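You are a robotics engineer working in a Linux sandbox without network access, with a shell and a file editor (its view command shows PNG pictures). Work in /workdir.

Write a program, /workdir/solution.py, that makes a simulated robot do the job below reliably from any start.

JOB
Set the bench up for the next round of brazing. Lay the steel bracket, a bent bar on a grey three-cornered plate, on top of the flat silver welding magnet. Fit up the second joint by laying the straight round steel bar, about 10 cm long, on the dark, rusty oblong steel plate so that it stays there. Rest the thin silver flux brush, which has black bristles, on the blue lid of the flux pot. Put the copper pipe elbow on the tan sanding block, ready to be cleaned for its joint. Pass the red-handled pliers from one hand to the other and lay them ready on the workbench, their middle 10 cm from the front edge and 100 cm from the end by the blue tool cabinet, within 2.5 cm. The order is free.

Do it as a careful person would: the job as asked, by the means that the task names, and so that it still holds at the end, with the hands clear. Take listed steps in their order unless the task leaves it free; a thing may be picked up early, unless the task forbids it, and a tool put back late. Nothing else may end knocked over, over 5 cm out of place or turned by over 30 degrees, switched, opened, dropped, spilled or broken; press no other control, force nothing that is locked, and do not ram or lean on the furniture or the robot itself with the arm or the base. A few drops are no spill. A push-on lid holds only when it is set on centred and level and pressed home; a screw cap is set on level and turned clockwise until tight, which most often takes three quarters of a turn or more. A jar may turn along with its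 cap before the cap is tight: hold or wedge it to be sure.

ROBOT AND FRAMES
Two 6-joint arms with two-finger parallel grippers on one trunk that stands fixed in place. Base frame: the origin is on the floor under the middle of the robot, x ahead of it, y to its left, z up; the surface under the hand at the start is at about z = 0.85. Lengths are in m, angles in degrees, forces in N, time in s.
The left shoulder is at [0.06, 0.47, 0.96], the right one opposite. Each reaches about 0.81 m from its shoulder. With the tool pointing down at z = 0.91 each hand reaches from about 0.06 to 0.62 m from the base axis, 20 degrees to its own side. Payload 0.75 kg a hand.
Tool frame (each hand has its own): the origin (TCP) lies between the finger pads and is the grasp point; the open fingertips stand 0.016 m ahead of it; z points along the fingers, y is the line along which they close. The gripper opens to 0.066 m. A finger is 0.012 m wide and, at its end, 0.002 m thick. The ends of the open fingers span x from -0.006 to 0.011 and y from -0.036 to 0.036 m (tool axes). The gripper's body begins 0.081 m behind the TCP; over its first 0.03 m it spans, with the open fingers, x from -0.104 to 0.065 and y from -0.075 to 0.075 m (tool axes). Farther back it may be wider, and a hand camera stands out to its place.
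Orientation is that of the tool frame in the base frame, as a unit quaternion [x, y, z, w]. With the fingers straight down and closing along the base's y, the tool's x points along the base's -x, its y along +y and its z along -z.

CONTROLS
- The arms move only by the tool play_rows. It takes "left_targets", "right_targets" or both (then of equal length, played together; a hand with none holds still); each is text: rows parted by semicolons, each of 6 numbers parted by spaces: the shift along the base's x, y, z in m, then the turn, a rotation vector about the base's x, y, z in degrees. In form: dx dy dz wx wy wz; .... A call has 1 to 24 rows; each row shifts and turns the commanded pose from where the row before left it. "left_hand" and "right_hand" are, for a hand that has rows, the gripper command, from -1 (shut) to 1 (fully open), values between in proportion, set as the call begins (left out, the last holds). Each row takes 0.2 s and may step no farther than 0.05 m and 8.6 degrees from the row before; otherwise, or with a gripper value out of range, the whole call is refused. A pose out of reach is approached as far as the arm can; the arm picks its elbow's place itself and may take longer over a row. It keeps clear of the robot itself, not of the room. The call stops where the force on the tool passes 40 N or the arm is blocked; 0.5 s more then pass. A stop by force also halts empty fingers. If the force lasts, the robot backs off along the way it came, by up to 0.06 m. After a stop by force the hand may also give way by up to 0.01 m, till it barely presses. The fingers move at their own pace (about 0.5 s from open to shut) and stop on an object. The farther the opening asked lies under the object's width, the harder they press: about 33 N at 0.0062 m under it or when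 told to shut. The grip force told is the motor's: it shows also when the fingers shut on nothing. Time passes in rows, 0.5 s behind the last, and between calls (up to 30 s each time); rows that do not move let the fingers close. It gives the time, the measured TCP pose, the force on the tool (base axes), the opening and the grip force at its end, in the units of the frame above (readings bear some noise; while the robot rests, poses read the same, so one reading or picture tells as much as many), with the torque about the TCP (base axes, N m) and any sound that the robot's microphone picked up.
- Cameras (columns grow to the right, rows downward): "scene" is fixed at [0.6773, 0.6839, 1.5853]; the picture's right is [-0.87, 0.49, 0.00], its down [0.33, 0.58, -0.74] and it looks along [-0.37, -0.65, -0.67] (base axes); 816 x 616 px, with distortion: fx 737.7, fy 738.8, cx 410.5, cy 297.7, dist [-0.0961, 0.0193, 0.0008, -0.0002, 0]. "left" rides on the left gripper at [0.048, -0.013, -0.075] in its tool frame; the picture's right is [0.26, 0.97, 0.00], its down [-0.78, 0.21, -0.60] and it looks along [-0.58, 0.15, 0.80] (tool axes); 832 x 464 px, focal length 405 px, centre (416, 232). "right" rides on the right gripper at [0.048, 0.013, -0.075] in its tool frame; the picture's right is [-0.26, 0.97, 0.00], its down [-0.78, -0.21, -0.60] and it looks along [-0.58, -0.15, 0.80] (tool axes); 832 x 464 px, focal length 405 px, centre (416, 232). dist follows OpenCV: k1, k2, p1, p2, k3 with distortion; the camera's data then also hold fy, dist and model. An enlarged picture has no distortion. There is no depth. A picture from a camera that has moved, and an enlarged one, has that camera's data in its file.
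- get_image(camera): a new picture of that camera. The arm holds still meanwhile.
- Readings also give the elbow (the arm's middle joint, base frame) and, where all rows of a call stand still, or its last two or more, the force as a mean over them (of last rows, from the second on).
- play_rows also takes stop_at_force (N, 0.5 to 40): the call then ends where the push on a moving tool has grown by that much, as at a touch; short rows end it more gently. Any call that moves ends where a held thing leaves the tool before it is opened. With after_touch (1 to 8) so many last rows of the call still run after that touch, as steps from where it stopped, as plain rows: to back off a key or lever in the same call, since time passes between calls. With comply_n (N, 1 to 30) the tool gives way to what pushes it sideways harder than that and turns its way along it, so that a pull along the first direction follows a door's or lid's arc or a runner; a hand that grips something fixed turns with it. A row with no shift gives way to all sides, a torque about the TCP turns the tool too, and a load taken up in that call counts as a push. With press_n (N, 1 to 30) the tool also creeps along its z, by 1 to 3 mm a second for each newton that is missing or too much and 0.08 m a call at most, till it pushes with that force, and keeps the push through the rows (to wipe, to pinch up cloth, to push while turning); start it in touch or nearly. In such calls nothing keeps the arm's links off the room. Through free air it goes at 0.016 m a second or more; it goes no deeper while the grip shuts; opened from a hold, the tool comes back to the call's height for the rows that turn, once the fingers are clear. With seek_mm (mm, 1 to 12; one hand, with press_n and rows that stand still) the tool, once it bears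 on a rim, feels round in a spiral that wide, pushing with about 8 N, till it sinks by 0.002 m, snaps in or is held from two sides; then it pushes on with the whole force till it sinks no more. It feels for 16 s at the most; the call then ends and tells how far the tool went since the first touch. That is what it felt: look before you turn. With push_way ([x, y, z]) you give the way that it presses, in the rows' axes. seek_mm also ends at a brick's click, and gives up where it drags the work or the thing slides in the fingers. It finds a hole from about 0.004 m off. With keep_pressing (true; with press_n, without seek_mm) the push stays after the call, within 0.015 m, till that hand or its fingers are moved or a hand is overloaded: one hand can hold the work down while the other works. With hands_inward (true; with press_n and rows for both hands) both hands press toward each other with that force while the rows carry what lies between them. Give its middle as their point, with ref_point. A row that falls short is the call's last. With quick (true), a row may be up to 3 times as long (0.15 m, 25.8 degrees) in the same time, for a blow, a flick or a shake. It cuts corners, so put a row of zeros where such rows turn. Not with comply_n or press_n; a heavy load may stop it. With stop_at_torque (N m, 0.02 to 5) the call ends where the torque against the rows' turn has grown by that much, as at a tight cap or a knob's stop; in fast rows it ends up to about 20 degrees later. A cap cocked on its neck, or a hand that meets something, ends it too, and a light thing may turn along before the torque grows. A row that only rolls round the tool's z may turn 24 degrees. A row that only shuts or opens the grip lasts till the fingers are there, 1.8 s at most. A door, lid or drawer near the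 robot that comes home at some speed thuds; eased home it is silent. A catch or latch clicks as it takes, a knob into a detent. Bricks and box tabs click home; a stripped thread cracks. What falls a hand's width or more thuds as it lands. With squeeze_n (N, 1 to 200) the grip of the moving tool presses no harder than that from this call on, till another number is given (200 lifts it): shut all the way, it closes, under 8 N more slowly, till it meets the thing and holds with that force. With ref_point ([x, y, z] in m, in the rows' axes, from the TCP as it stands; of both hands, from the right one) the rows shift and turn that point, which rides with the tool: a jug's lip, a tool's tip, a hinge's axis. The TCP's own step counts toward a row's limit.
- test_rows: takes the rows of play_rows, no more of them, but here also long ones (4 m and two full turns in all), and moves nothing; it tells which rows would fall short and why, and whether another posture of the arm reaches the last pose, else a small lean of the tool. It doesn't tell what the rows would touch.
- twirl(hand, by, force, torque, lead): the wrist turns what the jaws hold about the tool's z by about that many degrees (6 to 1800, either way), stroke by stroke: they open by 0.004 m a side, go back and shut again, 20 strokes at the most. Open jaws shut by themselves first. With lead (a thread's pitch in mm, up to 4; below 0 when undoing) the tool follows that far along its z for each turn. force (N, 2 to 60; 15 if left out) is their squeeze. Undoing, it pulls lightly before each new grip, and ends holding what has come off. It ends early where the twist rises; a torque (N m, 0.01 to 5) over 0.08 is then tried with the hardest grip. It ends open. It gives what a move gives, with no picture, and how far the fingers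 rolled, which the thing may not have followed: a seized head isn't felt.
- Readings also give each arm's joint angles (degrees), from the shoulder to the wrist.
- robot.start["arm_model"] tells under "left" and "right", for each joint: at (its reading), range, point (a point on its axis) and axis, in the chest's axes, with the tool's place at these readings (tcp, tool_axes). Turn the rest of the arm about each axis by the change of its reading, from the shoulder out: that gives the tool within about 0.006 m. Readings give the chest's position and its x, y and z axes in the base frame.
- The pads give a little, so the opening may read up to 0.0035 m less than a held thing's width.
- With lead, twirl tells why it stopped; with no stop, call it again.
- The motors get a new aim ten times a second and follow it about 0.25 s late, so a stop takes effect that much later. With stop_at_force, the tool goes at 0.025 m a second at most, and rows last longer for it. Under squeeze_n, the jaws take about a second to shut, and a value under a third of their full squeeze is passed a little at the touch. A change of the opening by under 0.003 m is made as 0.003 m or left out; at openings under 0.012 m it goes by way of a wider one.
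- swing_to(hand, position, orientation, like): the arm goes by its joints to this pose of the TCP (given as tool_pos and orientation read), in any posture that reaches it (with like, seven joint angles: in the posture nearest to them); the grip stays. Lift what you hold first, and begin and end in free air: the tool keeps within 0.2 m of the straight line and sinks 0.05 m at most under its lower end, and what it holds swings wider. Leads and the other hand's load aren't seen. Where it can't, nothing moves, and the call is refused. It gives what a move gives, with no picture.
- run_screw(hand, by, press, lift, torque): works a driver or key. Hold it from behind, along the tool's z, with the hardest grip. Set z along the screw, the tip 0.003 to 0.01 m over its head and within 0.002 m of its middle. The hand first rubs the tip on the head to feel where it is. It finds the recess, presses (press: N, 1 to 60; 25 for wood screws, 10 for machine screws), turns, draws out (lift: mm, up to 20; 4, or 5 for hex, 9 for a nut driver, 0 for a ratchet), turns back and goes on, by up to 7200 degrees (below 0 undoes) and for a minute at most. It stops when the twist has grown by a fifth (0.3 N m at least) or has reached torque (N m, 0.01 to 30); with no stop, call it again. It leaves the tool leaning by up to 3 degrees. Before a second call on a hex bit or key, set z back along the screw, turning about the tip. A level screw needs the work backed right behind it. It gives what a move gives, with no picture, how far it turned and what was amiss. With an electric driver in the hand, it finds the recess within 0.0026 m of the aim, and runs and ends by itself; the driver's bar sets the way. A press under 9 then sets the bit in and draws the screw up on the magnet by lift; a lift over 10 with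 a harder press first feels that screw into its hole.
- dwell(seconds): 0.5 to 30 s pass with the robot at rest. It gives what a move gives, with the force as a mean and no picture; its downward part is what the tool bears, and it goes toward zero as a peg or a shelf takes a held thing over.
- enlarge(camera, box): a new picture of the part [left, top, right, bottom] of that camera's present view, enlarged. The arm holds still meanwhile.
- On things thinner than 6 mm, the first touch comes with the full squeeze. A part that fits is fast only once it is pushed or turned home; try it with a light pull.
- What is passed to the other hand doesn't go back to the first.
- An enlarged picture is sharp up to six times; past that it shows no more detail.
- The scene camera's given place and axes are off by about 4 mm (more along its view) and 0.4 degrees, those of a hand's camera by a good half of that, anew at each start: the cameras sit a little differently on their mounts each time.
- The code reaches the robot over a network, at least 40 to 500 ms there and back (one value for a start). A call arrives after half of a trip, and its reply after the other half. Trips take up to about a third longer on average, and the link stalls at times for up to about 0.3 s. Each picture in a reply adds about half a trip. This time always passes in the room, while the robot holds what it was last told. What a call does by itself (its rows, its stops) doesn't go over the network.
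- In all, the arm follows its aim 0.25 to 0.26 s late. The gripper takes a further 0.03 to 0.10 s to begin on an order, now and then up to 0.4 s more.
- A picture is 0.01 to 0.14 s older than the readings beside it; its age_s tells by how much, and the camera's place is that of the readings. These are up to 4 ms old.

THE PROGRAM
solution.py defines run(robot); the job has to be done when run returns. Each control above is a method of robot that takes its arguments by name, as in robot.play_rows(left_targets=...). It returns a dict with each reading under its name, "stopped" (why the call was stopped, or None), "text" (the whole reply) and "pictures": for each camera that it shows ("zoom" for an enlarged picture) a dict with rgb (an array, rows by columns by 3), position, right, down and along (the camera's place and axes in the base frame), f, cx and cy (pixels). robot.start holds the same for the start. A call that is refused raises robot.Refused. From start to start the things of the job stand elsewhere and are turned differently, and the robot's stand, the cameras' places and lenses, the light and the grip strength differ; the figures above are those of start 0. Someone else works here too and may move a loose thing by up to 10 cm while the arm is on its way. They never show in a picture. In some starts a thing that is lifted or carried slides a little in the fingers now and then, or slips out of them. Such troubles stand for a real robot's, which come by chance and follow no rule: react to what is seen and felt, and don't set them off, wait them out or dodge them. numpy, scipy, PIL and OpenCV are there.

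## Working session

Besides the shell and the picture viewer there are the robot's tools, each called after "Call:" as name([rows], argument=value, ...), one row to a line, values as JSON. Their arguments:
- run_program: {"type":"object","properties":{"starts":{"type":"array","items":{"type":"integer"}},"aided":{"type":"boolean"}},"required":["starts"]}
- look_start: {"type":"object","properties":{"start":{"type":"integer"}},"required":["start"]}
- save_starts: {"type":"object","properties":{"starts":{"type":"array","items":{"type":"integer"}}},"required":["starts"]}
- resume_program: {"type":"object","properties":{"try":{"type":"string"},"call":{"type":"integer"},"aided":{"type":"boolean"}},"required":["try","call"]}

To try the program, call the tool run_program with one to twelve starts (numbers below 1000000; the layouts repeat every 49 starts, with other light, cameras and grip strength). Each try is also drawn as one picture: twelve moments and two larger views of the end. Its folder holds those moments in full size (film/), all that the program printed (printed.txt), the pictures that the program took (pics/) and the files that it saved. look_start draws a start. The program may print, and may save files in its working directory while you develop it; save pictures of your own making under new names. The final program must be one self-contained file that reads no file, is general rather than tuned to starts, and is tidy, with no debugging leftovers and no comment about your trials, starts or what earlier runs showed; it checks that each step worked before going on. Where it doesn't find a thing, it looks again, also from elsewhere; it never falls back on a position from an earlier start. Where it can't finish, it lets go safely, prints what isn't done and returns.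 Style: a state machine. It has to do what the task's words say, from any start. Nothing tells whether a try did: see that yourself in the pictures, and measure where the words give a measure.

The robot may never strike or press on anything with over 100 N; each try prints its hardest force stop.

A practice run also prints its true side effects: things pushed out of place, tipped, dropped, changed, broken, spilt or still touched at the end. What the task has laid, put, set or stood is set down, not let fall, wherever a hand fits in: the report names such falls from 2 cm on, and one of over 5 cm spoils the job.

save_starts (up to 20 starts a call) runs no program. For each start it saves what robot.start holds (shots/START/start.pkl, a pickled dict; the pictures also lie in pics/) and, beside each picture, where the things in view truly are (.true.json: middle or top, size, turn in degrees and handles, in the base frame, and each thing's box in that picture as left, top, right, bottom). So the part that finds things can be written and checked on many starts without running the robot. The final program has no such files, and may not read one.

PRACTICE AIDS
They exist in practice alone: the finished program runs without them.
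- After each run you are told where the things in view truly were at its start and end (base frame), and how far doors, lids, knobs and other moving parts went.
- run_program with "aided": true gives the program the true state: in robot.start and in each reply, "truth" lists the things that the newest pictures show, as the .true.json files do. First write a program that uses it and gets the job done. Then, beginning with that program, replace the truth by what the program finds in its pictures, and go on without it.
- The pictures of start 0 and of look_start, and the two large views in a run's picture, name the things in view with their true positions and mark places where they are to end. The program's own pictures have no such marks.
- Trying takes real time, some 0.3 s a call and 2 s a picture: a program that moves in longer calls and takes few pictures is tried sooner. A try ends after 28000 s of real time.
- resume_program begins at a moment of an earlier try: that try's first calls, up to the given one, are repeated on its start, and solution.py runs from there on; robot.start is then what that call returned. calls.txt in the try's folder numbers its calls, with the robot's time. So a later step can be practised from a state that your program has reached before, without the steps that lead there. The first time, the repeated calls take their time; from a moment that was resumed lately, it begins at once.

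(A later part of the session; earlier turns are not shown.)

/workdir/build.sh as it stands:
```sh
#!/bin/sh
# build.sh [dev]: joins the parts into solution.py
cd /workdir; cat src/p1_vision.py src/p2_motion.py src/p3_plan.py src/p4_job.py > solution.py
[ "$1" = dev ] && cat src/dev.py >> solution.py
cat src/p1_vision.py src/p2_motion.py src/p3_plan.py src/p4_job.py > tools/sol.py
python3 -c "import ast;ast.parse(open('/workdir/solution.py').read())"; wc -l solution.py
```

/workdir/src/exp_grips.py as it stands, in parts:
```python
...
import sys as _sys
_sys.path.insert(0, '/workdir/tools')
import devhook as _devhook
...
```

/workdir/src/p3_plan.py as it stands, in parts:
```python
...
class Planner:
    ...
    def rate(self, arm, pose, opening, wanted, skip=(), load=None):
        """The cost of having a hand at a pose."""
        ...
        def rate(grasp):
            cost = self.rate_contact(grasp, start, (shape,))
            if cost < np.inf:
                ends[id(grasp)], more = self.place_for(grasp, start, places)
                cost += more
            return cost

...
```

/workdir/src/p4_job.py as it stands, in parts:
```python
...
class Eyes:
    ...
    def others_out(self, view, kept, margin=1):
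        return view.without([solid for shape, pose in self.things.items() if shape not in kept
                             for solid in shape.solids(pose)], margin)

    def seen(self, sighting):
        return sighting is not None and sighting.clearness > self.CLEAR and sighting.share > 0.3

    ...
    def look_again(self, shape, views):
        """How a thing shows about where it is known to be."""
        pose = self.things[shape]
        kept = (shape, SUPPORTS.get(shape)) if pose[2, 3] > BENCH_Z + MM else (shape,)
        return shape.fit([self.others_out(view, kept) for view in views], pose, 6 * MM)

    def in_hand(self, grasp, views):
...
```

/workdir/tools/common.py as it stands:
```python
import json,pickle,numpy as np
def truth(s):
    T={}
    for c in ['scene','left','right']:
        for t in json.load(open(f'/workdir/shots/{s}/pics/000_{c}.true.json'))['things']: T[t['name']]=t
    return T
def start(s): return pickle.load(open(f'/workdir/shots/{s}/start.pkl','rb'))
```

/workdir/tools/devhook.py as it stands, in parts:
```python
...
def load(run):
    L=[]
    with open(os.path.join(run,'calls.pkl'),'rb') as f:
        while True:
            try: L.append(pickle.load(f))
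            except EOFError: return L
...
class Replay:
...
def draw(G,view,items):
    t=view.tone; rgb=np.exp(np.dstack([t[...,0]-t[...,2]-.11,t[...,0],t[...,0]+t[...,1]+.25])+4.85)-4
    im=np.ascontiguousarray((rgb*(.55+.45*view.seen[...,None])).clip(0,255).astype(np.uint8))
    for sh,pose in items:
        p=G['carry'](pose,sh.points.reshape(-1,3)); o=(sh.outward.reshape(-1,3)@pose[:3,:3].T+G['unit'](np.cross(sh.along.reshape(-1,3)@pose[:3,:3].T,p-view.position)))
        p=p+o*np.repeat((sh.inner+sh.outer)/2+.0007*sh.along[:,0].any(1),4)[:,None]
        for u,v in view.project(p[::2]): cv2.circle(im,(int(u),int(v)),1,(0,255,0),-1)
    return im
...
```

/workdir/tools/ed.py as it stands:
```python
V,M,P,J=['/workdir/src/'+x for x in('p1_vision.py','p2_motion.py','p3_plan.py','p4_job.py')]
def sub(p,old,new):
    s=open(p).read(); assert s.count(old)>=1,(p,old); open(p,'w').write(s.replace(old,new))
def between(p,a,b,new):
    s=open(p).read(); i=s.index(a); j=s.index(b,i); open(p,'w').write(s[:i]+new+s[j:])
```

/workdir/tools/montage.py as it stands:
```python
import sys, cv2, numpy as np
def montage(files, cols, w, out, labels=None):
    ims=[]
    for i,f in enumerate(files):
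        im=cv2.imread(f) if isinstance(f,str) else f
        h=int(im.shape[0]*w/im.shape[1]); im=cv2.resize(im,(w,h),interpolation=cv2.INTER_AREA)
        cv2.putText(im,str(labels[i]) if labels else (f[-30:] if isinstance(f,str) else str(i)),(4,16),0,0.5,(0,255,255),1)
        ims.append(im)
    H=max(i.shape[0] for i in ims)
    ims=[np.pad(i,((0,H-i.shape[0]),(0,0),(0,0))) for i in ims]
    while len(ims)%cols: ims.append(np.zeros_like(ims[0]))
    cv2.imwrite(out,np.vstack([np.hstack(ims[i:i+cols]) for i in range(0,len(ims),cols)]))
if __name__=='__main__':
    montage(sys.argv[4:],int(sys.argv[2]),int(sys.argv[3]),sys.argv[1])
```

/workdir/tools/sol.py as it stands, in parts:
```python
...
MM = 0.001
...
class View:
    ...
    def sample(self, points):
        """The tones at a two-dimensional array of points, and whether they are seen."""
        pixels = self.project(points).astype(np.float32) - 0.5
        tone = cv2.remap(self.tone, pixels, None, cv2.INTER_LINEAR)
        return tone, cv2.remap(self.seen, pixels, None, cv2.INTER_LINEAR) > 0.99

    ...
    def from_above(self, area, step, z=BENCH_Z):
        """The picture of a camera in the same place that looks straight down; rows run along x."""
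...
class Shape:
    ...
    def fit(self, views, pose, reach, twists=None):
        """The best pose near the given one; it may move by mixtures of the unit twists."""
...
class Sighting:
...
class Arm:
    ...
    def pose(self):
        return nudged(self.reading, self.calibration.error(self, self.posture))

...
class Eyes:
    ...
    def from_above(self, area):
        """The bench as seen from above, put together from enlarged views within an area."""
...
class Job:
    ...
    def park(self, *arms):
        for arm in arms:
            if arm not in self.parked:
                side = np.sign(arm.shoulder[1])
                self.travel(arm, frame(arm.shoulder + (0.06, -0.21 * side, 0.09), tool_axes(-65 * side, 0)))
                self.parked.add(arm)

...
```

View /tmp/m.png

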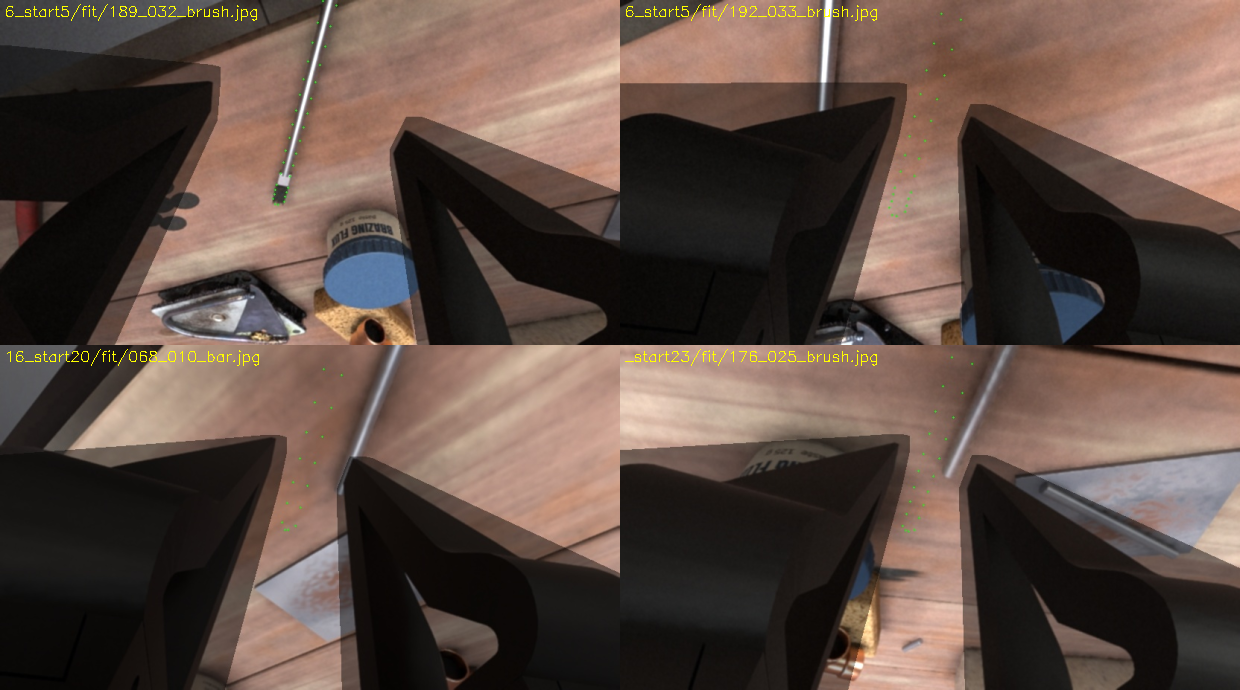

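```bash
cd /workdir && cat > /tmp/e4.py <<'EOF'
import sys; sys.path.insert(0,'/workdir/tools')
from ed import *
sub(J,'''        """How a thing shows about where it is known to be."""
''','''        """A sighting near where a thing is known to be, else how little of it shows just there."""
''')
sub(J,'''        return shape.fit([self.others_out(view, kept) for view in views], pose, 6 * MM)
''','''        views = [self.others_out(view, kept) for view in views]
        sighting = shape.fit(views, pose, 6 * MM)
        return sighting if self.seen(sighting) else Sighting(pose, *np.ravel(shape.rate(views, pose[None])))
''')
EOF
python3 /tmp/e4.py && ./build.sh dev
```

```text
1758 solution.py
```

Call:
run_program(starts=[9,10,11,13,14,15,16,17,18,19,21,22], aided=true)

```text
start 9: the program ran to its end; ended at 420 s after 307 calls; force stops 1, the hardest at 40 N; side effects: none; picture: runs/017_start9/film.png
truly, at the start (base frame, m): brazed steel bracket middle [0.322, -0.197, 0.855], turned -60.0 degrees; welding magnet top top [0.49, -0.19, 0.871], turned -120.0 degrees; round steel bar middle [0.375, 0.195, 0.853], turned 0.0 degrees; rusty steel plate middle [0.406, 0.097, 0.851], turned 108.0 degrees; flux brush middle [0.331, 0.003, 0.854], turned 97.0 degrees; flux pot lid middle [0.43, -0.03, 0.893], turned -90.0 degrees; copper elbow middle [0.535, 0.115, 0.862], turned 43.0 degrees; sanding block middle [0.532, -0.021, 0.865], turned 56.0 degrees; pliers middle [0.489, -0.478, 0.858], turned 0.0 degrees; workbench top top [0.65, -0.1, 0.85], turned -90.0 degrees; flux pot middle [0.43, -0.03, 0.873], turned -90.0 degrees; welding magnet middle [0.494, -0.193, 0.861], turned -90.0 degrees; steel strip middle [0.667, 0.16, 0.915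], turned -96.0 degrees; short bar offcut middle [0.645, 0.035, 0.853], turned -28.0 degrees; steel strip middle [0.665, 0.255, 0.915], turned -85.0 degrees; fire brick middle [0.69, 0.21, 0.882], turned -86.0 degrees
truly, at the end (base frame, m): brazed steel bracket middle [0.489, -0.194, 0.876], turned -86.0 degrees; welding magnet top top [0.49, -0.19, 0.871], turned -120.0 degrees; round steel bar middle [0.406, 0.097, 0.856], turned -32.0 degrees; rusty steel plate middle [0.406, 0.097, 0.851], turned 108.0 degrees; flux brush middle [0.434, -0.03, 0.903], turned 65.0 degrees; flux pot lid middle [0.43, -0.03, 0.893], turned -90.0 degrees; copper elbow middle [0.53, -0.025, 0.892], turned 42.0 degrees; sanding block middle [0.533, -0.022, 0.865], turned 56.0 degrees; pliers middle [0.33, -0.21, 0.858], turned -52.0 degrees; workbench top top [0.65, -0.1, 0.85], turned -90.0 degrees; welding magnet middle [0.494, -0.193, 0.861], turned -90.0 degrees; flux pot middle [0.43, -0.03, 0.873], turned -90.0 degrees
truly, parts that move: vice jaw slides from 0 (shut) to 80 (open) mm: 0 at the start, 0 to 0 on the way, 0 at the end; vice screw bar turns from 0 (shut) to 200 (open) degrees: 0 at the start, 0 to 0 on the way, 0 at the end
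pick: the bracket is not where it was
hand_over: the right arm stopped: stopped in row 9 (right hand): the held thing left the tool; the commanded pose is now the measured one
hand_over: the right arm stopped: stopped in row 12 (right hand): the force on the tool passed its limit at 40 N (the readings are from after the stop); the commanded pose is now the measured one
The bench is set up.
goal [ 0.327  -0.2036  0.85  ] calls 307

start 10: the program ran to its end; ended at 403 s after 277 calls; force stops 0; side effects: none; picture: runs/017_start10/film.png
truly, at the start (base frame, m): brazed steel bracket middle [0.436, -0.109, 0.855], turned 115.0 degrees; welding magnet top top [0.593, -0.06, 0.871], turned -120.0 degrees; round steel bar middle [0.416, 0.424, 0.853], turned 112.0 degrees; rusty steel plate middle [0.452, 0.235, 0.851], turned -70.0 degrees; flux brush middle [0.373, 0.07, 0.854], turned 156.0 degrees; flux pot lid middle [0.533, 0.1, 0.893], turned -90.0 degrees; copper elbow middle [0.574, 0.201, 0.862], turned -8.0 degrees; sanding block middle [0.663, 0.1, 0.865], turned 0.0 degrees; pliers middle [0.647, -0.252, 0.858], turned 0.0 degrees; workbench top top [0.6, 0.0, 0.85], turned -90.0 degrees; flux pot middle [0.533, 0.1, 0.873], turned -90.0 degrees; welding magnet middle [0.597, -0.063, 0.861], turned -90.0 degrees
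truly, at the end (base frame, m): brazed steel bracket middle [0.589, -0.058, 0.876], turned -155.0 degrees; welding magnet top top [0.593, -0.06, 0.871], turned -120.0 degrees; round steel bar middle [0.449, 0.231, 0.856], turned 140.0 degrees; rusty steel plate middle [0.452, 0.235, 0.851], turned -70.0 degrees; flux brush middle [0.528, 0.102, 0.903], turned 143.0 degrees; flux pot lid middle [0.536, 0.098, 0.893], turned -90.0 degrees; copper elbow middle [0.668, 0.097, 0.892], turned -39.0 degrees; sanding block middle [0.663, 0.1, 0.865], turned 0.0 degrees; pliers middle [0.301, -0.103, 0.858], turned 69.0 degrees; workbench top top [0.6, 0.0, 0.85], turned -90.0 degrees
truly, parts that move: gas knob turns from 0 (shut) to 180 (open) degrees: 0 at the start, 0 to 0 on the way, 0 at the end; igniter button slides from 0 (shut) to 6 (open) mm: -0 at the start, -0 to -0 on the way, -0 at the end
pick: the round bar is not where it was
The bench is set up.
goal [ 0.296  -0.1022  0.85  ] calls 277

start 11: the program ran to its end; ended at 343 s after 239 calls; force stops 0; side effects: none; picture: runs/017_start11/film.png
truly, at the start (base frame, m): brazed steel bracket middle [0.344, -0.135, 0.855], turned 5.0 degrees; welding magnet top top [0.502, -0.16, 0.871], turned -120.0 degrees; round steel bar middle [0.317, 0.237, 0.853], turned -45.0 degrees; rusty steel plate middle [0.439, 0.228, 0.851], turned 104.0 degrees; flux brush middle [0.235, 0.011, 0.854], turned 88.0 degrees; flux pot lid middle [0.442, 0.0, 0.893], turned -90.0 degrees; copper elbow middle [0.592, 0.143, 0.862], turned 82.0 degrees; sanding block middle [0.543, 0.013, 0.865], turned 119.0 degrees; pliers middle [0.331, -0.283, 0.858], turned 0.0 degrees; workbench top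 top [0.6, -0.1, 0.85], turned -90.0 degrees; flux pot middle [0.442, 0.0, 0.873], turned -90.0 degrees; welding magnet middle [0.506, -0.163, 0.861], turned -90.0 degrees; steel strip middle [0.679, 0.19, 0.915], turned -96.0 degrees; short bar offcut middle [0.657, 0.065, 0.853], turned -28.0 degrees; steel strip middle [0.677, 0.285, 0.915], turned -85.0 degrees; fire brick middle [0.702, 0.24, 0.882], turned -86.0 degrees
truly, at the end (base frame, m): brazed steel bracket middle [0.499, -0.167, 0.876], turned -85.0 degrees; welding magnet top top [0.502, -0.16, 0.871], turned -120.0 degrees; round steel bar middle [0.435, 0.226, 0.856], turned -46.0 degrees; rusty steel plate middle [0.439, 0.228, 0.851], turned 104.0 degrees; flux brush middle [0.442, 0.005, 0.903], turned 75.0 degrees; flux pot lid middle [0.443, 0.001, 0.893], turned -91.0 degrees; copper elbow middle [0.546, 0.004, 0.892], turned 40.0 degrees; sanding block middle [0.543, 0.011, 0.865], turned 119.0 degrees; pliers middle [0.298, -0.204, 0.858], turned -50.0 degrees; workbench top top [0.6, -0.1, 0.85], turned -90.0 degrees; welding magnet middle [0.506, -0.163, 0.861], turned -90.0 degrees
The bench is set up.
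goal [ 0.299  -0.2004  0.85  ] calls 239

start 13: the program ran to its end; ended at 347 s after 241 calls; force stops 0; side effects: none; picture: runs/017_start13/film.png
truly, at the start (base frame, m): brazed steel bracket middle [0.403, -0.166, 0.855], turned -69.0 degrees; welding magnet top top [0.617, -0.06, 0.871], turned -120.0 degrees; round steel bar middle [0.499, 0.16, 0.853], turned -173.0 degrees; rusty steel plate middle [0.551, 0.338, 0.851], turned 64.0 degrees; flux brush middle [0.346, 0.082, 0.854], turned 160.0 degrees; flux pot lid middle [0.557, 0.1, 0.893], turned -90.0 degrees; copper elbow middle [0.691, 0.194, 0.862], turned -46.0 degrees; sanding block middle [0.687, 0.1, 0.865], turned 0.0 degrees; pliers middle [0.691, -0.195, 0.858], turned 0.0 degrees; workbench top top [0.6, 0.0, 0.85], turned -90.0 degrees; flux pot middle [0.557, 0.1, 0.873], turned -90.0 degrees; welding magnet middle [0.621, -0.063, 0.861], turned -90.0 degrees
truly, at the end (base frame, m): brazed steel bracket middle [0.599, -0.06, 0.876], turned -125.0 degrees; welding magnet top top [0.617, -0.06, 0.871], turned -120.0 degrees; round steel bar middle [0.552, 0.341, 0.856], turned -156.0 degrees; rusty steel plate middle [0.551, 0.338, 0.851], turned 64.0 degrees; flux brush middle [0.552, 0.102, 0.903], turned 143.0 degrees; flux pot lid middle [0.558, 0.099, 0.893], turned -90.0 degrees; copper elbow middle [0.694, 0.102, 0.892], turned -37.0 degrees; sanding block middle [0.687, 0.1, 0.865], turned 0.0 degrees; pliers middle [0.301, -0.105, 0.858], turned 68.0 degrees; workbench top top [0.6, 0.0, 0.85], turned -90.0 degrees
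truly, parts that move: gas knob turns from 0 (shut) to 180 (open) degrees: 0 at the start, 0 to 0 on the way, 0 at the end
The bench is set up.
goal [ 0.294  -0.1015  0.85  ] calls 241

start 14: the program ran to its end; ended at 351 s after 239 calls; force stops 0; side effects: none; picture: runs/017_start14/film.png
truly, at the start (base frame, m): brazed steel bracket middle [0.264, -0.192, 0.855], turned -55.0 degrees; welding magnet top top [0.44, -0.203, 0.871], turned -120.0 degrees; round steel bar middle [0.237, 0.165, 0.853], turned 31.0 degrees; rusty steel plate middle [0.362, 0.158, 0.851], turned -151.0 degrees; flux brush middle [0.257, -0.047, 0.854], turned 10.0 degrees; flux pot lid middle [0.38, -0.043, 0.893], turned -90.0 degrees; copper elbow middle [0.489, 0.158, 0.862], turned 127.0 degrees; sanding block middle [0.492, -0.012, 0.865], turned -109.0 degrees; pliers middle [0.363, -0.469, 0.858], turned 0.0 degrees; workbench top top [0.6, -0.1, 0.85], turned -90.0 degrees; welding magnet middle [0.444, -0.206, 0.861], turned -90.0 degrees; flux pot middle [0.38, -0.043, 0.873], turned -90.0 degrees; steel strip middle [0.617, 0.147, 0.915], turned -96.0 degrees; gas knob middle [0.658, -0.463, 1.18], turned to 0.0 degrees (shut 0.0, open 180.0); short bar offcut middle [0.595, 0.022, 0.853], turned -28.0 degrees; steel strip middle [0.615, 0.242, 0.915], turned -85.0 degrees
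truly, at the end (base frame, m): brazed steel bracket middle [0.446, -0.207, 0.876], turned 15.0 degrees; welding magnet top top [0.44, -0.203, 0.871], turned -120.0 degrees; round steel bar middle [0.361, 0.16, 0.856], turned 58.0 degrees; rusty steel plate middle [0.362, 0.158, 0.851], turned -151.0 degrees; flux brush middle [0.384, -0.041, 0.903], turned 33.0 degrees; flux pot lid middle [0.381, -0.042, 0.893], turned -90.0 degrees; copper elbow middle [0.49, -0.01, 0.892], turned 39.0 degrees; sanding block middle [0.492, -0.012, 0.865], turned -109.0 degrees; pliers middle [0.296, -0.203, 0.858], turned -50.0 degrees; workbench top top [0.6, -0.1, 0.85], turned -90.0 degrees; welding magnet middle [0.444, -0.206, 0.861], turned -90.0 degrees; flux pot middle [0.381, -0.042, 0.873], turned -90.0 degrees
truly, parts that move: gas knob turns from 0 (shut) to 180 (open) degrees: 0 at the start, 0 to 0 on the way, 0 at the end
The bench is set up.
goal [ 0.298  -0.1995  0.85  ] calls 239

start 15: the program ran to its end; ended at 682 s after 385 calls; force stops 0; side effects: none; picture: runs/017_start15/film.png
truly, at the start (base frame, m): brazed steel bracket middle [0.373, -0.196, 0.855], turned 140.0 degrees; welding magnet top top [0.536, -0.16, 0.871], turned -120.0 degrees; round steel bar middle [0.384, 0.216, 0.853], turned -71.0 degrees; rusty steel plate middle [0.482, 0.251, 0.851], turned -4.0 degrees; flux brush middle [0.274, -0.04, 0.854], turned -164.0 degrees; flux pot lid middle [0.476, 0.0, 0.893], turned -90.0 degrees; copper elbow middle [0.506, 0.174, 0.862], turned 138.0 degrees; sanding block middle [0.553, 0.027, 0.865], turned 91.0 degrees; pliers middle [0.361, -0.313, 0.858], turned 0.0 degrees; workbench top top [0.6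, -0.1, 0.85], turned -90.0 degrees; flux pot middle [0.476, 0.0, 0.873], turned -90.0 degrees; welding magnet middle [0.54, -0.163, 0.861], turned -90.0 degrees
truly, at the end (base frame, m): brazed steel bracket middle [0.537, -0.152, 0.876], turned 145.0 degrees; welding magnet top top [0.536, -0.16, 0.871], turned -120.0 degrees; round steel bar middle [0.481, 0.252, 0.856], turned -45.0 degrees; rusty steel plate middle [0.482, 0.251, 0.851], turned -4.0 degrees; flux brush middle [0.274, -0.04, 0.854], turned -164.0 degrees; flux pot lid middle [0.476, 0.0, 0.893], turned -90.0 degrees; copper elbow middle [0.554, 0.017, 0.892], turned 34.0 degrees; sanding block middle [0.553, 0.027, 0.865], turned 91.0 degrees; pliers middle [0.301, -0.207, 0.858], turned -49.0 degrees; workbench top top [0.6, -0.1, 0.85], turned -90.0 degrees
approach: the flux brush is not where it was
approach: the flux brush is not where it was
approach: the flux brush is not where it was
approach: the flux brush is not where it was
approach: the flux brush is not where it was
approach: the flux brush is not where it was
approach: the flux brush is not where it was
approach: the flux brush is not where it was
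approach: the flux brush is not where it was
approach: the flux brush is not where it was
approach: the flux brush is not where it was
approach: the flux brush is not where it was
Not done: flux brush
goal [ 0.301  -0.2026  0.85  ] calls 385

start 16: the program ran to its end; ended at 435 s after 258 calls; force stops 2, the hardest at 40 N; side effects: none; picture: runs/017_start16/film.png
truly, at the start (base frame, m): brazed steel bracket middle [0.298, -0.311, 0.855], turned -83.0 degrees; welding magnet top top [0.44, -0.258, 0.871], turned -120.0 degrees; round steel bar middle [0.278, 0.131, 0.853], turned -110.0 degrees; rusty steel plate middle [0.399, 0.021, 0.851], turned 126.0 degrees; flux brush middle [0.287, -0.032, 0.854], turned -94.0 degrees; flux pot lid middle [0.38, -0.098, 0.893], turned -90.0 degrees; copper elbow middle [0.48, 0.147, 0.862], turned 170.0 degrees; sanding block middle [0.509, -0.034, 0.865], turned -98.0 degrees; pliers middle [0.442, -0.417, 0.858], turned 0.0 degrees; workbench top top [0.6, -0.15, 0.85], turned -90.0 degrees; flux pot middle [0.38, -0.098, 0.873], turned -90.0 degrees; steel strip middle [0.617, 0.092, 0.915], turned -96.0 degrees; short bar offcut middle [0.595, -0.033, 0.853], turned -28.0 degrees; welding magnet middle [0.444, -0.261, 0.861], turned -90.0 degrees; steel strip middle [0.615, 0.187, 0.915], turned -85.0 degrees; fire brick middle [0.64, 0.142, 0.882], turned -86.0 degrees
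truly, at the end (base frame, m): brazed steel bracket middle [0.448, -0.256, 0.876], turned 15.0 degrees; welding magnet top top [0.44, -0.258, 0.871], turned -120.0 degrees; round steel bar middle [0.399, 0.009, 0.856], turned -95.0 degrees; rusty steel plate middle [0.399, 0.021, 0.851], turned 126.0 degrees; flux brush middle [0.384, -0.101, 0.903], turned -76.0 degrees; flux pot lid middle [0.381, -0.097, 0.893], turned -90.0 degrees; copper elbow middle [0.504, -0.035, 0.893], turned 42.0 degrees; sanding block middle [0.509, -0.035, 0.865], turned -98.0 degrees; pliers middle [0.3, -0.256, 0.858], turned -59.0 degrees; workbench top top [0.6, -0.15, 0.85], turned -90.0 degrees; flux pot middle [0.381, -0.097, 0.873], turned -90.0 degrees; welding magnet middle [0.444, -0.261, 0.861], turned -90.0 degrees
truly, parts that move: gas knob turns from 0 (shut) to 180 (open) degrees: 0 at the start, 0 to 0 on the way, 0 at the end
set_down: the left arm stopped: stopped in row 4 (left hand): the force on the tool passed its limit at 40 N (the readings are from after the stop); the commanded pose is now the measured one
recover: the left arm stopped: stopped in row 2 (left hand): the force on the tool passed its limit at 40 N (the readings are from after the stop); the commanded pose is now the measured one
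The bench is set up.
goal [ 0.302  -0.2474  0.85  ] calls 258

start 17: the program ran to its end; ended at 429 s after 301 calls; force stops 0; side effects: none; picture: runs/017_start17/film.png
truly, at the start (base frame, m): brazed steel bracket middle [0.356, -0.134, 0.855], turned -157.0 degrees; welding magnet top top [0.579, -0.06, 0.871], turned -120.0 degrees; round steel bar middle [0.474, 0.323, 0.853], turned 55.0 degrees; rusty steel plate middle [0.573, 0.345, 0.851], turned -137.0 degrees; flux brush middle [0.313, 0.05, 0.854], turned -98.0 degrees; flux pot lid middle [0.519, 0.1, 0.893], turned -90.0 degrees; copper elbow middle [0.609, 0.208, 0.862], turned 143.0 degrees; sanding block middle [0.649, 0.1, 0.865], turned 0.0 degrees; pliers middle [0.513, -0.349, 0.858], turned 0.0 degrees; workbench top top [0.6, 0.0, 0.85], turned -90.0 degrees; flux pot middle [0.519, 0.1, 0.873], turned -90.0 degrees; welding magnet middle [0.583, -0.063, 0.861], turned -90.0 degrees; short bar offcut middle [0.734, 0.165, 0.853], turned -28.0 degrees; steel strip middle [0.756, 0.29, 0.915], turned -96.0 degrees; steel strip middle [0.754, 0.385, 0.915], turned -85.0 degrees
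truly, at the end (base frame, m): brazed steel bracket middle [0.575, -0.06, 0.876], turned -155.0 degrees; welding magnet top top [0.579, -0.06, 0.871], turned -120.0 degrees; round steel bar middle [0.573, 0.351, 0.856], turned 74.0 degrees; rusty steel plate middle [0.573, 0.345, 0.851], turned -137.0 degrees; flux brush middle [0.519, 0.099, 0.903], turned -78.0 degrees; flux pot lid middle [0.52, 0.1, 0.893], turned -90.0 degrees; copper elbow middle [0.65, 0.098, 0.893], turned -43.0 degrees; sanding block middle [0.649, 0.1, 0.865], turned 0.0 degrees; pliers middle [0.301, -0.107, 0.858], turned 60.0 degrees; workbench top top [0.6, 0.0, 0.85], turned -90.0 degrees
truly, parts that move: gas knob turns from 0 (shut) to 180 (open) degrees: 0 at the start, 0 to 0 on the way, 0 at the end; igniter button slides from 0 (shut) to 6 (open) mm: -0 at the start, -0 to -0 on the way, -0 at the end
pick: the round bar is not where it was
The bench is set up.
goal [ 0.304  -0.1051  0.85  ] calls 301

start 18: the program ran to its end; ended at 397 s after 222 calls; force stops 0; side effects: none; picture: runs/017_start18/film.png
truly, at the start (base frame, m): brazed steel bracket middle [0.306, -0.15, 0.855], turned -70.0 degrees; welding magnet top top [0.45, -0.11, 0.871], turned -120.0 degrees; round steel bar middle [0.33, 0.328, 0.853], turned 122.0 degrees; rusty steel plate middle [0.406, 0.177, 0.851], turned -41.0 degrees; flux brush middle [0.281, 0.053, 0.854], turned -74.0 degrees; flux pot lid middle [0.39, 0.05, 0.893], turned -90.0 degrees; copper elbow middle [0.537, 0.208, 0.862], turned 174.0 degrees; sanding block middle [0.501, 0.031, 0.865], turned 15.0 degrees; pliers middle [0.517, -0.361, 0.858], turned 0.0 degrees; workbench top top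 [0.65, -0.05, 0.85], turned -90.0 degrees; flux pot middle [0.39, 0.05, 0.873], turned -90.0 degrees; welding magnet middle [0.454, -0.113, 0.861], turned -90.0 degrees; short bar offcut middle [0.605, 0.115, 0.853], turned -28.0 degrees; steel strip middle [0.627, 0.24, 0.915], turned -96.0 degrees; steel strip middle [0.625, 0.335, 0.915], turned -85.0 degrees; fire brick middle [0.65, 0.29, 0.882], turned -86.0 degrees
truly, at the end (base frame, m): brazed steel bracket middle [0.451, -0.115, 0.876], turned -65.0 degrees; welding magnet top top [0.45, -0.11, 0.871], turned -120.0 degrees; round steel bar middle [0.406, 0.174, 0.856], turned 110.0 degrees; rusty steel plate middle [0.406, 0.177, 0.851], turned -41.0 degrees; flux brush middle [0.393, 0.047, 0.903], turned -75.0 degrees; flux pot lid middle [0.391, 0.049, 0.893], turned -90.0 degrees; copper elbow middle [0.506, 0.024, 0.893], turned 14.0 degrees; sanding block middle [0.502, 0.03, 0.865], turned 15.0 degrees; pliers middle [0.342, -0.15, 0.858], turned 110.0 degrees; workbench top top [0.65, -0.05, 0.85], turned -90.0 degrees; flux pot middle [0.391, 0.049, 0.873], turned -90.0 degrees; welding magnet middle [0.454, -0.113, 0.861], turned -90.0 degrees
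The bench is set up.
goal [ 0.343  -0.1517  0.85  ] calls 222

start 19: the program ran to its end; ended at 735 s after 504 calls; force stops 2, the hardest at 40 N; side effects: none; picture: runs/017_start19/film.png
truly, at the start (base frame, m): brazed steel bracket middle [0.321, -0.087, 0.855], turned -142.0 degrees; welding magnet top top [0.559, -0.06, 0.871], turned -120.0 degrees; round steel bar middle [0.332, 0.41, 0.853], turned 165.0 degrees; rusty steel plate middle [0.363, 0.326, 0.851], turned 1.0 degrees; flux brush middle [0.285, 0.146, 0.854], turned 129.0 degrees; flux pot lid middle [0.499, 0.1, 0.893], turned -90.0 degrees; copper elbow middle [0.626, 0.285, 0.862], turned -134.0 degrees; sanding block middle [0.629, 0.1, 0.865], turned 0.0 degrees; pliers middle [0.494, -0.362, 0.858], turned 0.0 degrees; workbench top top [0.6, 0.0, 0.85], turned -90.0 degrees; flux pot middle [0.499, 0.1, 0.873], turned -90.0 degrees; welding magnet middle [0.563, -0.063, 0.861], turned -90.0 degrees; short bar offcut middle [0.714, 0.165, 0.853], turned -28.0 degrees; steel strip middle [0.736, 0.29, 0.915], turned -96.0 degrees; steel strip middle [0.734, 0.385, 0.915], turned -85.0 degrees
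truly, at the end (base frame, m): brazed steel bracket middle [0.543, -0.061, 0.876], turned -106.0 degrees; welding magnet top top [0.559, -0.06, 0.871], turned -120.0 degrees; round steel bar middle [0.364, 0.328, 0.856], turned 151.0 degrees; rusty steel plate middle [0.363, 0.326, 0.851], turned 1.0 degrees; flux brush middle [0.496, 0.108, 0.903], turned 130.0 degrees; flux pot lid middle [0.499, 0.1, 0.893], turned -90.0 degrees; copper elbow middle [0.632, 0.101, 0.893], turned -39.0 degrees; sanding block middle [0.629, 0.1, 0.865], turned 0.0 degrees; pliers middle [0.305, -0.102, 0.858], turned -21.0 degrees; workbench top top [0.6, 0.0, 0.85], turned -90.0 degrees
truly, parts that move: gas knob turns from 0 (shut) to 180 (open) degrees: 0 at the start, 0 to 0 on the way, 0 at the end; vice jaw slides from 0 (shut) to 80 (open) mm: 0 at the start, 0 to 0 on the way, 0 at the end
pick: the bracket is not where it was
hand_over: the right arm stopped: stopped in row 9 (right hand): the held thing left the tool; the commanded pose is now the measured one
pick: the right arm stopped: stopped in row 8 (right hand): the held thing left the tool; the commanded pose is now the measured one
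hand_over: the right arm stopped: stopped in row 8 (right hand): the held thing left the tool; the commanded pose is now the measured one
hand_over: the right arm stopped: stopped in row 10 (right hand): the force on the tool passed its limit at 40 N (the readings are from after the stop) (hand on the other arm); the commanded pose is now the measured one
pick: the fingers have met something over the pliers
pick: the left arm stopped: stopped in row 3 (left hand): the force on the tool passed its limit at 40 N (the readings are from after the stop); the commanded pose is now the measured one
The bench is set up.
goal [ 0.307  -0.0995  0.85  ] calls 504

start 21: the program ran to its end; ended at 471 s after 299 calls; force stops 0; side effects: none; picture: runs/017_start21/film.png
truly, at the start (base frame, m): brazed steel bracket middle [0.287, -0.161, 0.855], turned -78.0 degrees; welding magnet top top [0.538, -0.06, 0.871], turned -120.0 degrees; round steel bar middle [0.395, 0.213, 0.853], turned -21.0 degrees; rusty steel plate middle [0.458, 0.325, 0.851], turned -42.0 degrees; flux brush middle [0.255, 0.029, 0.854], turned -157.0 degrees; flux pot lid middle [0.478, 0.1, 0.893], turned -90.0 degrees; copper elbow middle [0.618, 0.315, 0.862], turned -48.0 degrees; sanding block middle [0.608, 0.1, 0.865], turned 0.0 degrees; pliers middle [0.59, -0.223, 0.858], turned 0.0 degrees; workbench top top [0.6, 0.0, 0.85], turned -90.0 degrees; flux pot middle [0.478, 0.1, 0.873], turned -90.0 degrees; welding magnet middle [0.542, -0.063, 0.861], turned -90.0 degrees; gas knob middle [0.658, -0.363, 1.18], turned to 0.0 degrees (shut 0.0, open 180.0); short bar offcut middle [0.693, 0.165, 0.853], turned -28.0 degrees; gas cylinder middle [0.67, -0.4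, 0.988], turned 18.0 degrees; steel strip middle [0.715, 0.29, 0.915], turned -96.0 degrees
truly, at the end (base frame, m): brazed steel bracket middle [0.523, -0.063, 0.876], turned -106.0 degrees; welding magnet top top [0.538, -0.06, 0.871], turned -120.0 degrees; round steel bar middle [0.497, 0.091, 0.902], turned -33.0 degrees; rusty steel plate middle [0.458, 0.325, 0.851], turned -42.0 degrees; flux brush middle [0.426, 0.324, 0.857], turned 178.0 degrees; flux pot lid middle [0.478, 0.1, 0.893], turned -90.0 degrees; copper elbow middle [0.613, 0.101, 0.892], turned -50.0 degrees; sanding block middle [0.609, 0.099, 0.865], turned 0.0 degrees; pliers middle [0.302, -0.108, 0.858], turned 60.0 degrees; workbench top top [0.6, 0.0, 0.85], turned -90.0 degrees; flux pot middle [0.478, 0.1, 0.873], turned -90.0 degrees
truly, parts that move: gas knob turns from 0 (shut) to 180 (open) degrees: 0 at the start, 0 to 0 on the way, 0 at the end
The bench is set up.
goal [ 0.293  -0.1023  0.85  ] calls 299

start 22: the program ran to its end; ended at 394 s after 229 calls; force stops 0; side effects: none; picture: runs/017_start22/film.png
truly, at the start (base frame, m): brazed steel bracket middle [0.352, -0.152, 0.855], turned -117.0 degrees; welding magnet top top [0.589, -0.06, 0.871], turned -120.0 degrees; round steel bar middle [0.408, 0.228, 0.853], turned -94.0 degrees; rusty steel plate middle [0.529, 0.377, 0.851], turned -57.0 degrees; flux brush middle [0.293, 0.088, 0.854], turned -143.0 degrees; flux pot lid middle [0.529, 0.1, 0.893], turned -90.0 degrees; copper elbow middle [0.483, 0.194, 0.862], turned 8.0 degrees; sanding block middle [0.659, 0.1, 0.865], turned 0.0 degrees; pliers middle [0.632, -0.25, 0.858], turned 0.0 degrees; workbench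 top top [0.6, 0.0, 0.85], turned -90.0 degrees; welding magnet middle [0.593, -0.063, 0.861], turned -90.0 degrees; flux pot middle [0.529, 0.1, 0.873], turned -90.0 degrees; gas knob middle [0.658, -0.363, 1.18], turned to 0.0 degrees (shut 0.0, open 180.0); gas cylinder middle [0.67, -0.4, 0.988], turned 18.0 degrees
truly, at the end (base frame, m): brazed steel bracket middle [0.567, -0.073, 0.876], turned -145.0 degrees; welding magnet top top [0.589, -0.06, 0.871], turned -120.0 degrees; round steel bar middle [0.53, 0.375, 0.856], turned -97.0 degrees; rusty steel plate middle [0.529, 0.377, 0.851], turned -57.0 degrees; flux brush middle [0.525, 0.107, 0.903], turned 142.0 degrees; flux pot lid middle [0.53, 0.099, 0.893], turned -90.0 degrees; copper elbow middle [0.658, 0.099, 0.892], turned -45.0 degrees; sanding block middle [0.659, 0.1, 0.865], turned 0.0 degrees; pliers middle [0.3, -0.103, 0.858], turned 60.0 degrees; workbench top top [0.6, 0.0, 0.85], turned -90.0 degrees
truly, parts that move: gas knob turns from 0 (shut) to 180 (open) degrees: 0 at the start, 0 to 0 on the way, 0 at the end
The bench is set up.
goal [ 0.295  -0.0953  0.85  ] calls 229
```

```bash
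cd /workdir && grep "brush\|round bar" runs/017_start15/log.txt | grep -v "plan " | head -30 | cut -c1-120; echo ---; grep "brush\|round bar\|MISH" runs/017_start21/log.txt | grep -v "again" | head -50 | cut -c1-120
```

```text
13|   search flux brush c0.50 s1.00 m0.20 (191.6 444.7 0.0 y-88)
13|   search round bar c0.79 s1.00 m0.49 (382.7 218.9 0.0 y109)
13|   search round bar c0.47 s1.00 m0.17 (489.1 280.4 3.0 y177)
55|   again flux brush c0.37 s1.00 d0.0
56|   again flux brush c0.51 s1.00 d0.6
59|   again round bar c0.81 s1.00 d3.7
59|   again round bar c0.81 s1.00 d3.7
59|   search round bar c0.81 s1.00 m0.51 (384.5 215.3 0.0 y109)
59|  follow round bar moved 4.1 (384.4 215.5 0.0 y109)
62|   again round bar c0.82 s0.71 d0.3
62|  follow round bar moved 0.5 (384.4 215.9 0.0 y109)
95|   again round bar c0.59 s2.00 d4.1
95|   again round bar c0.59 s2.00 d4.1
95|   search round bar c0.60 s2.00 m0.60 (477.7 253.5 3.0 y135)
95|  follow round bar moved 5.1 (477.7 253.5 3.0 y135)
96|   again flux brush c0.36 s1.00 d0.0
97|   again flux brush c0.52 s1.00 d5.5
134|   again flux brush c0.36 s1.00 d0.0
135|   again flux brush c0.51 s1.00 d4.9
204|   again flux brush c0.35 s1.00 d0.0
205|   again flux brush c0.52 s1.00 d5.1
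208|   again flux brush c0.16 s0.88 d0.0
208|   again flux brush c0.16 s0.88 d0.0
208|   search flux brush c0.47 s0.94 m0.16 (194.8 448.1 0.0 y-90)
208| !! MISHAP the flux brush is not where it was
220|   search flux brush c0.51 s1.00 m0.21 (192.5 439.5 0.0 y-91)
223|   again flux brush c0.11 s0.88 d0.0
223|   again flux brush c0.11 s0.88 d0.0
223| !! MISHAP the flux brush is not where it was
235|   search flux brush c0.50 s1.00 m0.20 (191.4 446.9 0.0 y-87)
---
13|   search flux brush c0.54 s1.00 m0.24 (410.8 204.6 0.0 y-21)
68|   search round bar c0.47 s1.00 m0.17 (806.1 304.2 0.0 y85)
68|   search round bar c0.42 s0.79 m0.09 (458.6 341.5 3.0 y159)
71|   search round bar c0.45 s0.50 m0.07 (618.8 -234.7 0.0 y95)
74|   search round bar c0.63 s0.29 m0.10 (657.0 177.2 0.0 y154)
78|   search round bar c0.48 s0.50 m0.09 (302.7 -132.3 0.0 y140)
81|   search round bar c0.41 s1.00 m0.11 (175.7 442.7 0.0 y89)
84|   search round bar c0.41 s0.50 m0.05 (171.6 -598.5 0.0 y68)
89|   search round bar c0.42 s0.50 m0.06 (421.4 360.7 3.0 y47)
100|   search round bar c0.66 s0.29 m0.10 (295.1 -96.6 0.0 y37)
105|   search round bar c0.81 s0.41 m0.21 (307.6 57.6 0.0 y23)
105|   search round bar c0.46 s0.29 m0.05 (477.0 306.7 3.0 y70)
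105| plan round bar 0.2 l g0 t0 l0 o26 > None (451.4 324.6 3.0 y-2)
110|   search round bar c0.80 s0.71 m0.36 (270.6 40.8 0.0 y22)
110|   search round bar c0.74 s0.09 m0.04 (444.6 338.7 3.0 y58)
110|  follow round bar moved 41.7 (270.6 40.8 0.0 y22)
110| plan round bar 0.2 l g0 t0 l0 o26 > None (451.4 324.6 3.0 y-2)
113|   search round bar c0.73 s1.00 m0.43 (270.7 40.9 0.0 y22)
113|   search round bar c0.52 s0.50 m0.11 (423.4 293.0 3.0 y146)
113|  follow round bar moved 0.7 (270.8 40.8 0.0 y22)
116|  follow round bar moved 0.4 (271.0 40.9 0.0 y22)
146|   search round bar c0.67 s0.50 m0.19 (390.8 324.3 0.0 y-1)
146|   search round bar c0.63 s2.00 m0.65 (451.1 323.0 3.0 y1)
146|  follow round bar moved 9.6 (445.1 324.4 3.0 y-6)
259| plan flux brush 0.4 l g0 t12 l0 o26 > None (472.5 100.1 49.0 y-43)
262|   search flux brush c0.80 s0.56 m0.28 (366.0 222.2 0.0 y159)
262|  follow flux brush moved 293.4 (366.0 222.2 0.0 y159)
262| plan flux brush 0.3 l g0 t12 l0 o26 > None (469.3 102.6 49.0 y147)
265|   search flux brush c0.63 s0.84 m0.27 (365.2 222.1 0.0 y159)
265|  follow flux brush moved 0.8 (365.5 222.0 0.0 y159)
268|  follow flux brush moved 3.2 (368.2 220.8 0.0 y159)
297|   search flux brush c0.46 s0.50 m0.08 (526.0 71.1 0.0 y147)
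297|   search flux brush c0.57 s1.88 m0.50 (469.6 104.1 49.0 y147)
297|  follow flux brush moved 2.6 (468.9 105.2 49.0 y147)
```

```bash
cd /workdir && cat > tools/topmap.py <<'EOF'
"""topmap.py run out [x0 x1 y0 y1]: the first map of a recorded run"""
import sys,types,numpy as np,cv2; sys.path.insert(0,'/workdir/tools')
import devhook
def first_map(run):
    m=types.ModuleType('solx'); sys.modules['solx']=m; G=m.__dict__; exec(open('/workdir/tools/sol.py').read(),G)
    r=devhook.Replay(run); job=G['Job'](r); job.park(*job.arms); top=job.eyes.top=job.eyes.from_above(G['MAP_AREA'])
    return G,job,top
if __name__=='__main__':
    G,job,top=first_map(sys.argv[1]); a=[float(x) for x in sys.argv[3:7]] or [.12,.8,-.55,.6]
    cv2.imwrite(sys.argv[2],devhook.draw(G,top.from_above(a,.001),[]))
EOF
python3 tools/topmap.py runs/017_start15 /tmp/a.png .12 .62 -.3 .55; python3 tools/topmap.py runs/017_start21 /tmp/b.png .12 .62 -.3 .55; python3 tools/montage.py /tmp/m.png 2 850 /tmp/a.png /tmp/b.png
```

```text
(no output)
```

View /tmp/m.png

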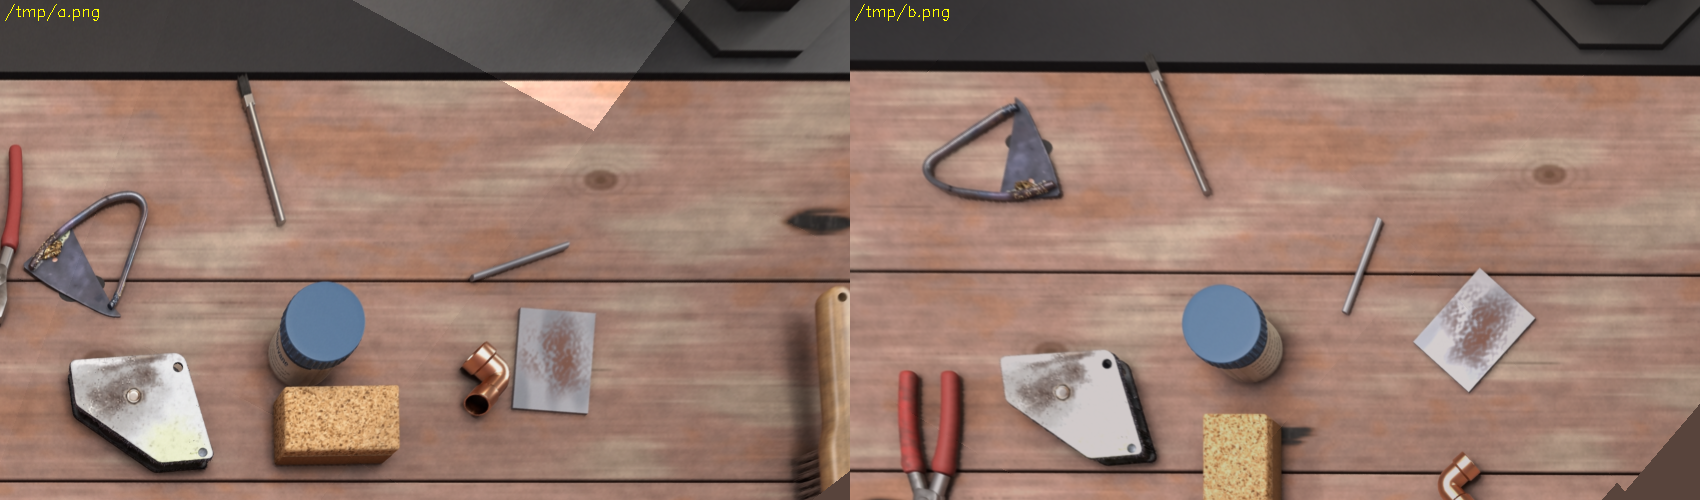

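```bash
cd /workdir && cat > tools/mapset.py <<'EOF'
"""Builds /workdir/maps/<run>.pkl: the pictures of the first mapping of recorded runs, small."""
import sys,os,pickle,glob; sys.path.insert(0,'/workdir/tools')
from devhook import load
os.makedirs('/workdir/maps',exist_ok=True)
for run in sys.argv[1:]:
    out='/workdir/maps/'+os.path.basename(run); 
    if os.path.exists(out+'/calls.pkl'): continue
    os.makedirs(out,exist_ok=True)
    with open(run+'/calls.pkl','rb') as f, open(out+'/calls.pkl','wb') as g:
        for i in range(26): pickle.dump(pickle.load(f),g)
EOF
python3 tools/mapset.py runs/010_* runs/011_start{12,3,4,6} runs/016_* runs/017_*; du -sh maps runs; df -h /workdir | tail -1
cat > /tmp/q2.py <<'EOF'
import sys,glob; sys.path.insert(0,'/workdir/tools')
from topmap import *
from common import truth
rows=[]
for run in sorted(glob.glob('/workdir/maps/*'),key=lambda r:int(r.split('start')[1])):
    s=int(run.split('start')[1]); G,job,top=first_map(run); T=truth(s); col=[]
    for nm in ('flux brush','round steel bar'):
        t=T[nm]; pose=G['lying'](*t['centre'][:2],.853,t['yaw'])
        g=np.stack(np.meshgrid(np.arange(-24,24)*.001,np.arange(-100,100 )*.001),-1)[...,::-1]
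        pts=G['carry'](pose,np.dstack([g,0*g[...,0]])); tone,seen=top.sample(pts)
        col.append(devhook.draw(G,G['View'](tone,seen*1.,None,None),[]))
    im=np.vstack(col); cv2.putText(im,str(s),(0,12),0,.5,(0,255,0),1); rows.append(im)
cv2.imwrite('/tmp/m.png',cv2.resize(np.hstack(rows),None,fx=1.5,fy=1.5,interpolation=cv2.INTER_CUBIC))
EOF
python3 /tmp/q2.py
```

```text
494M	maps
6.4G	runs
/dev/vda        252G  8.6G   73G  11% /
```

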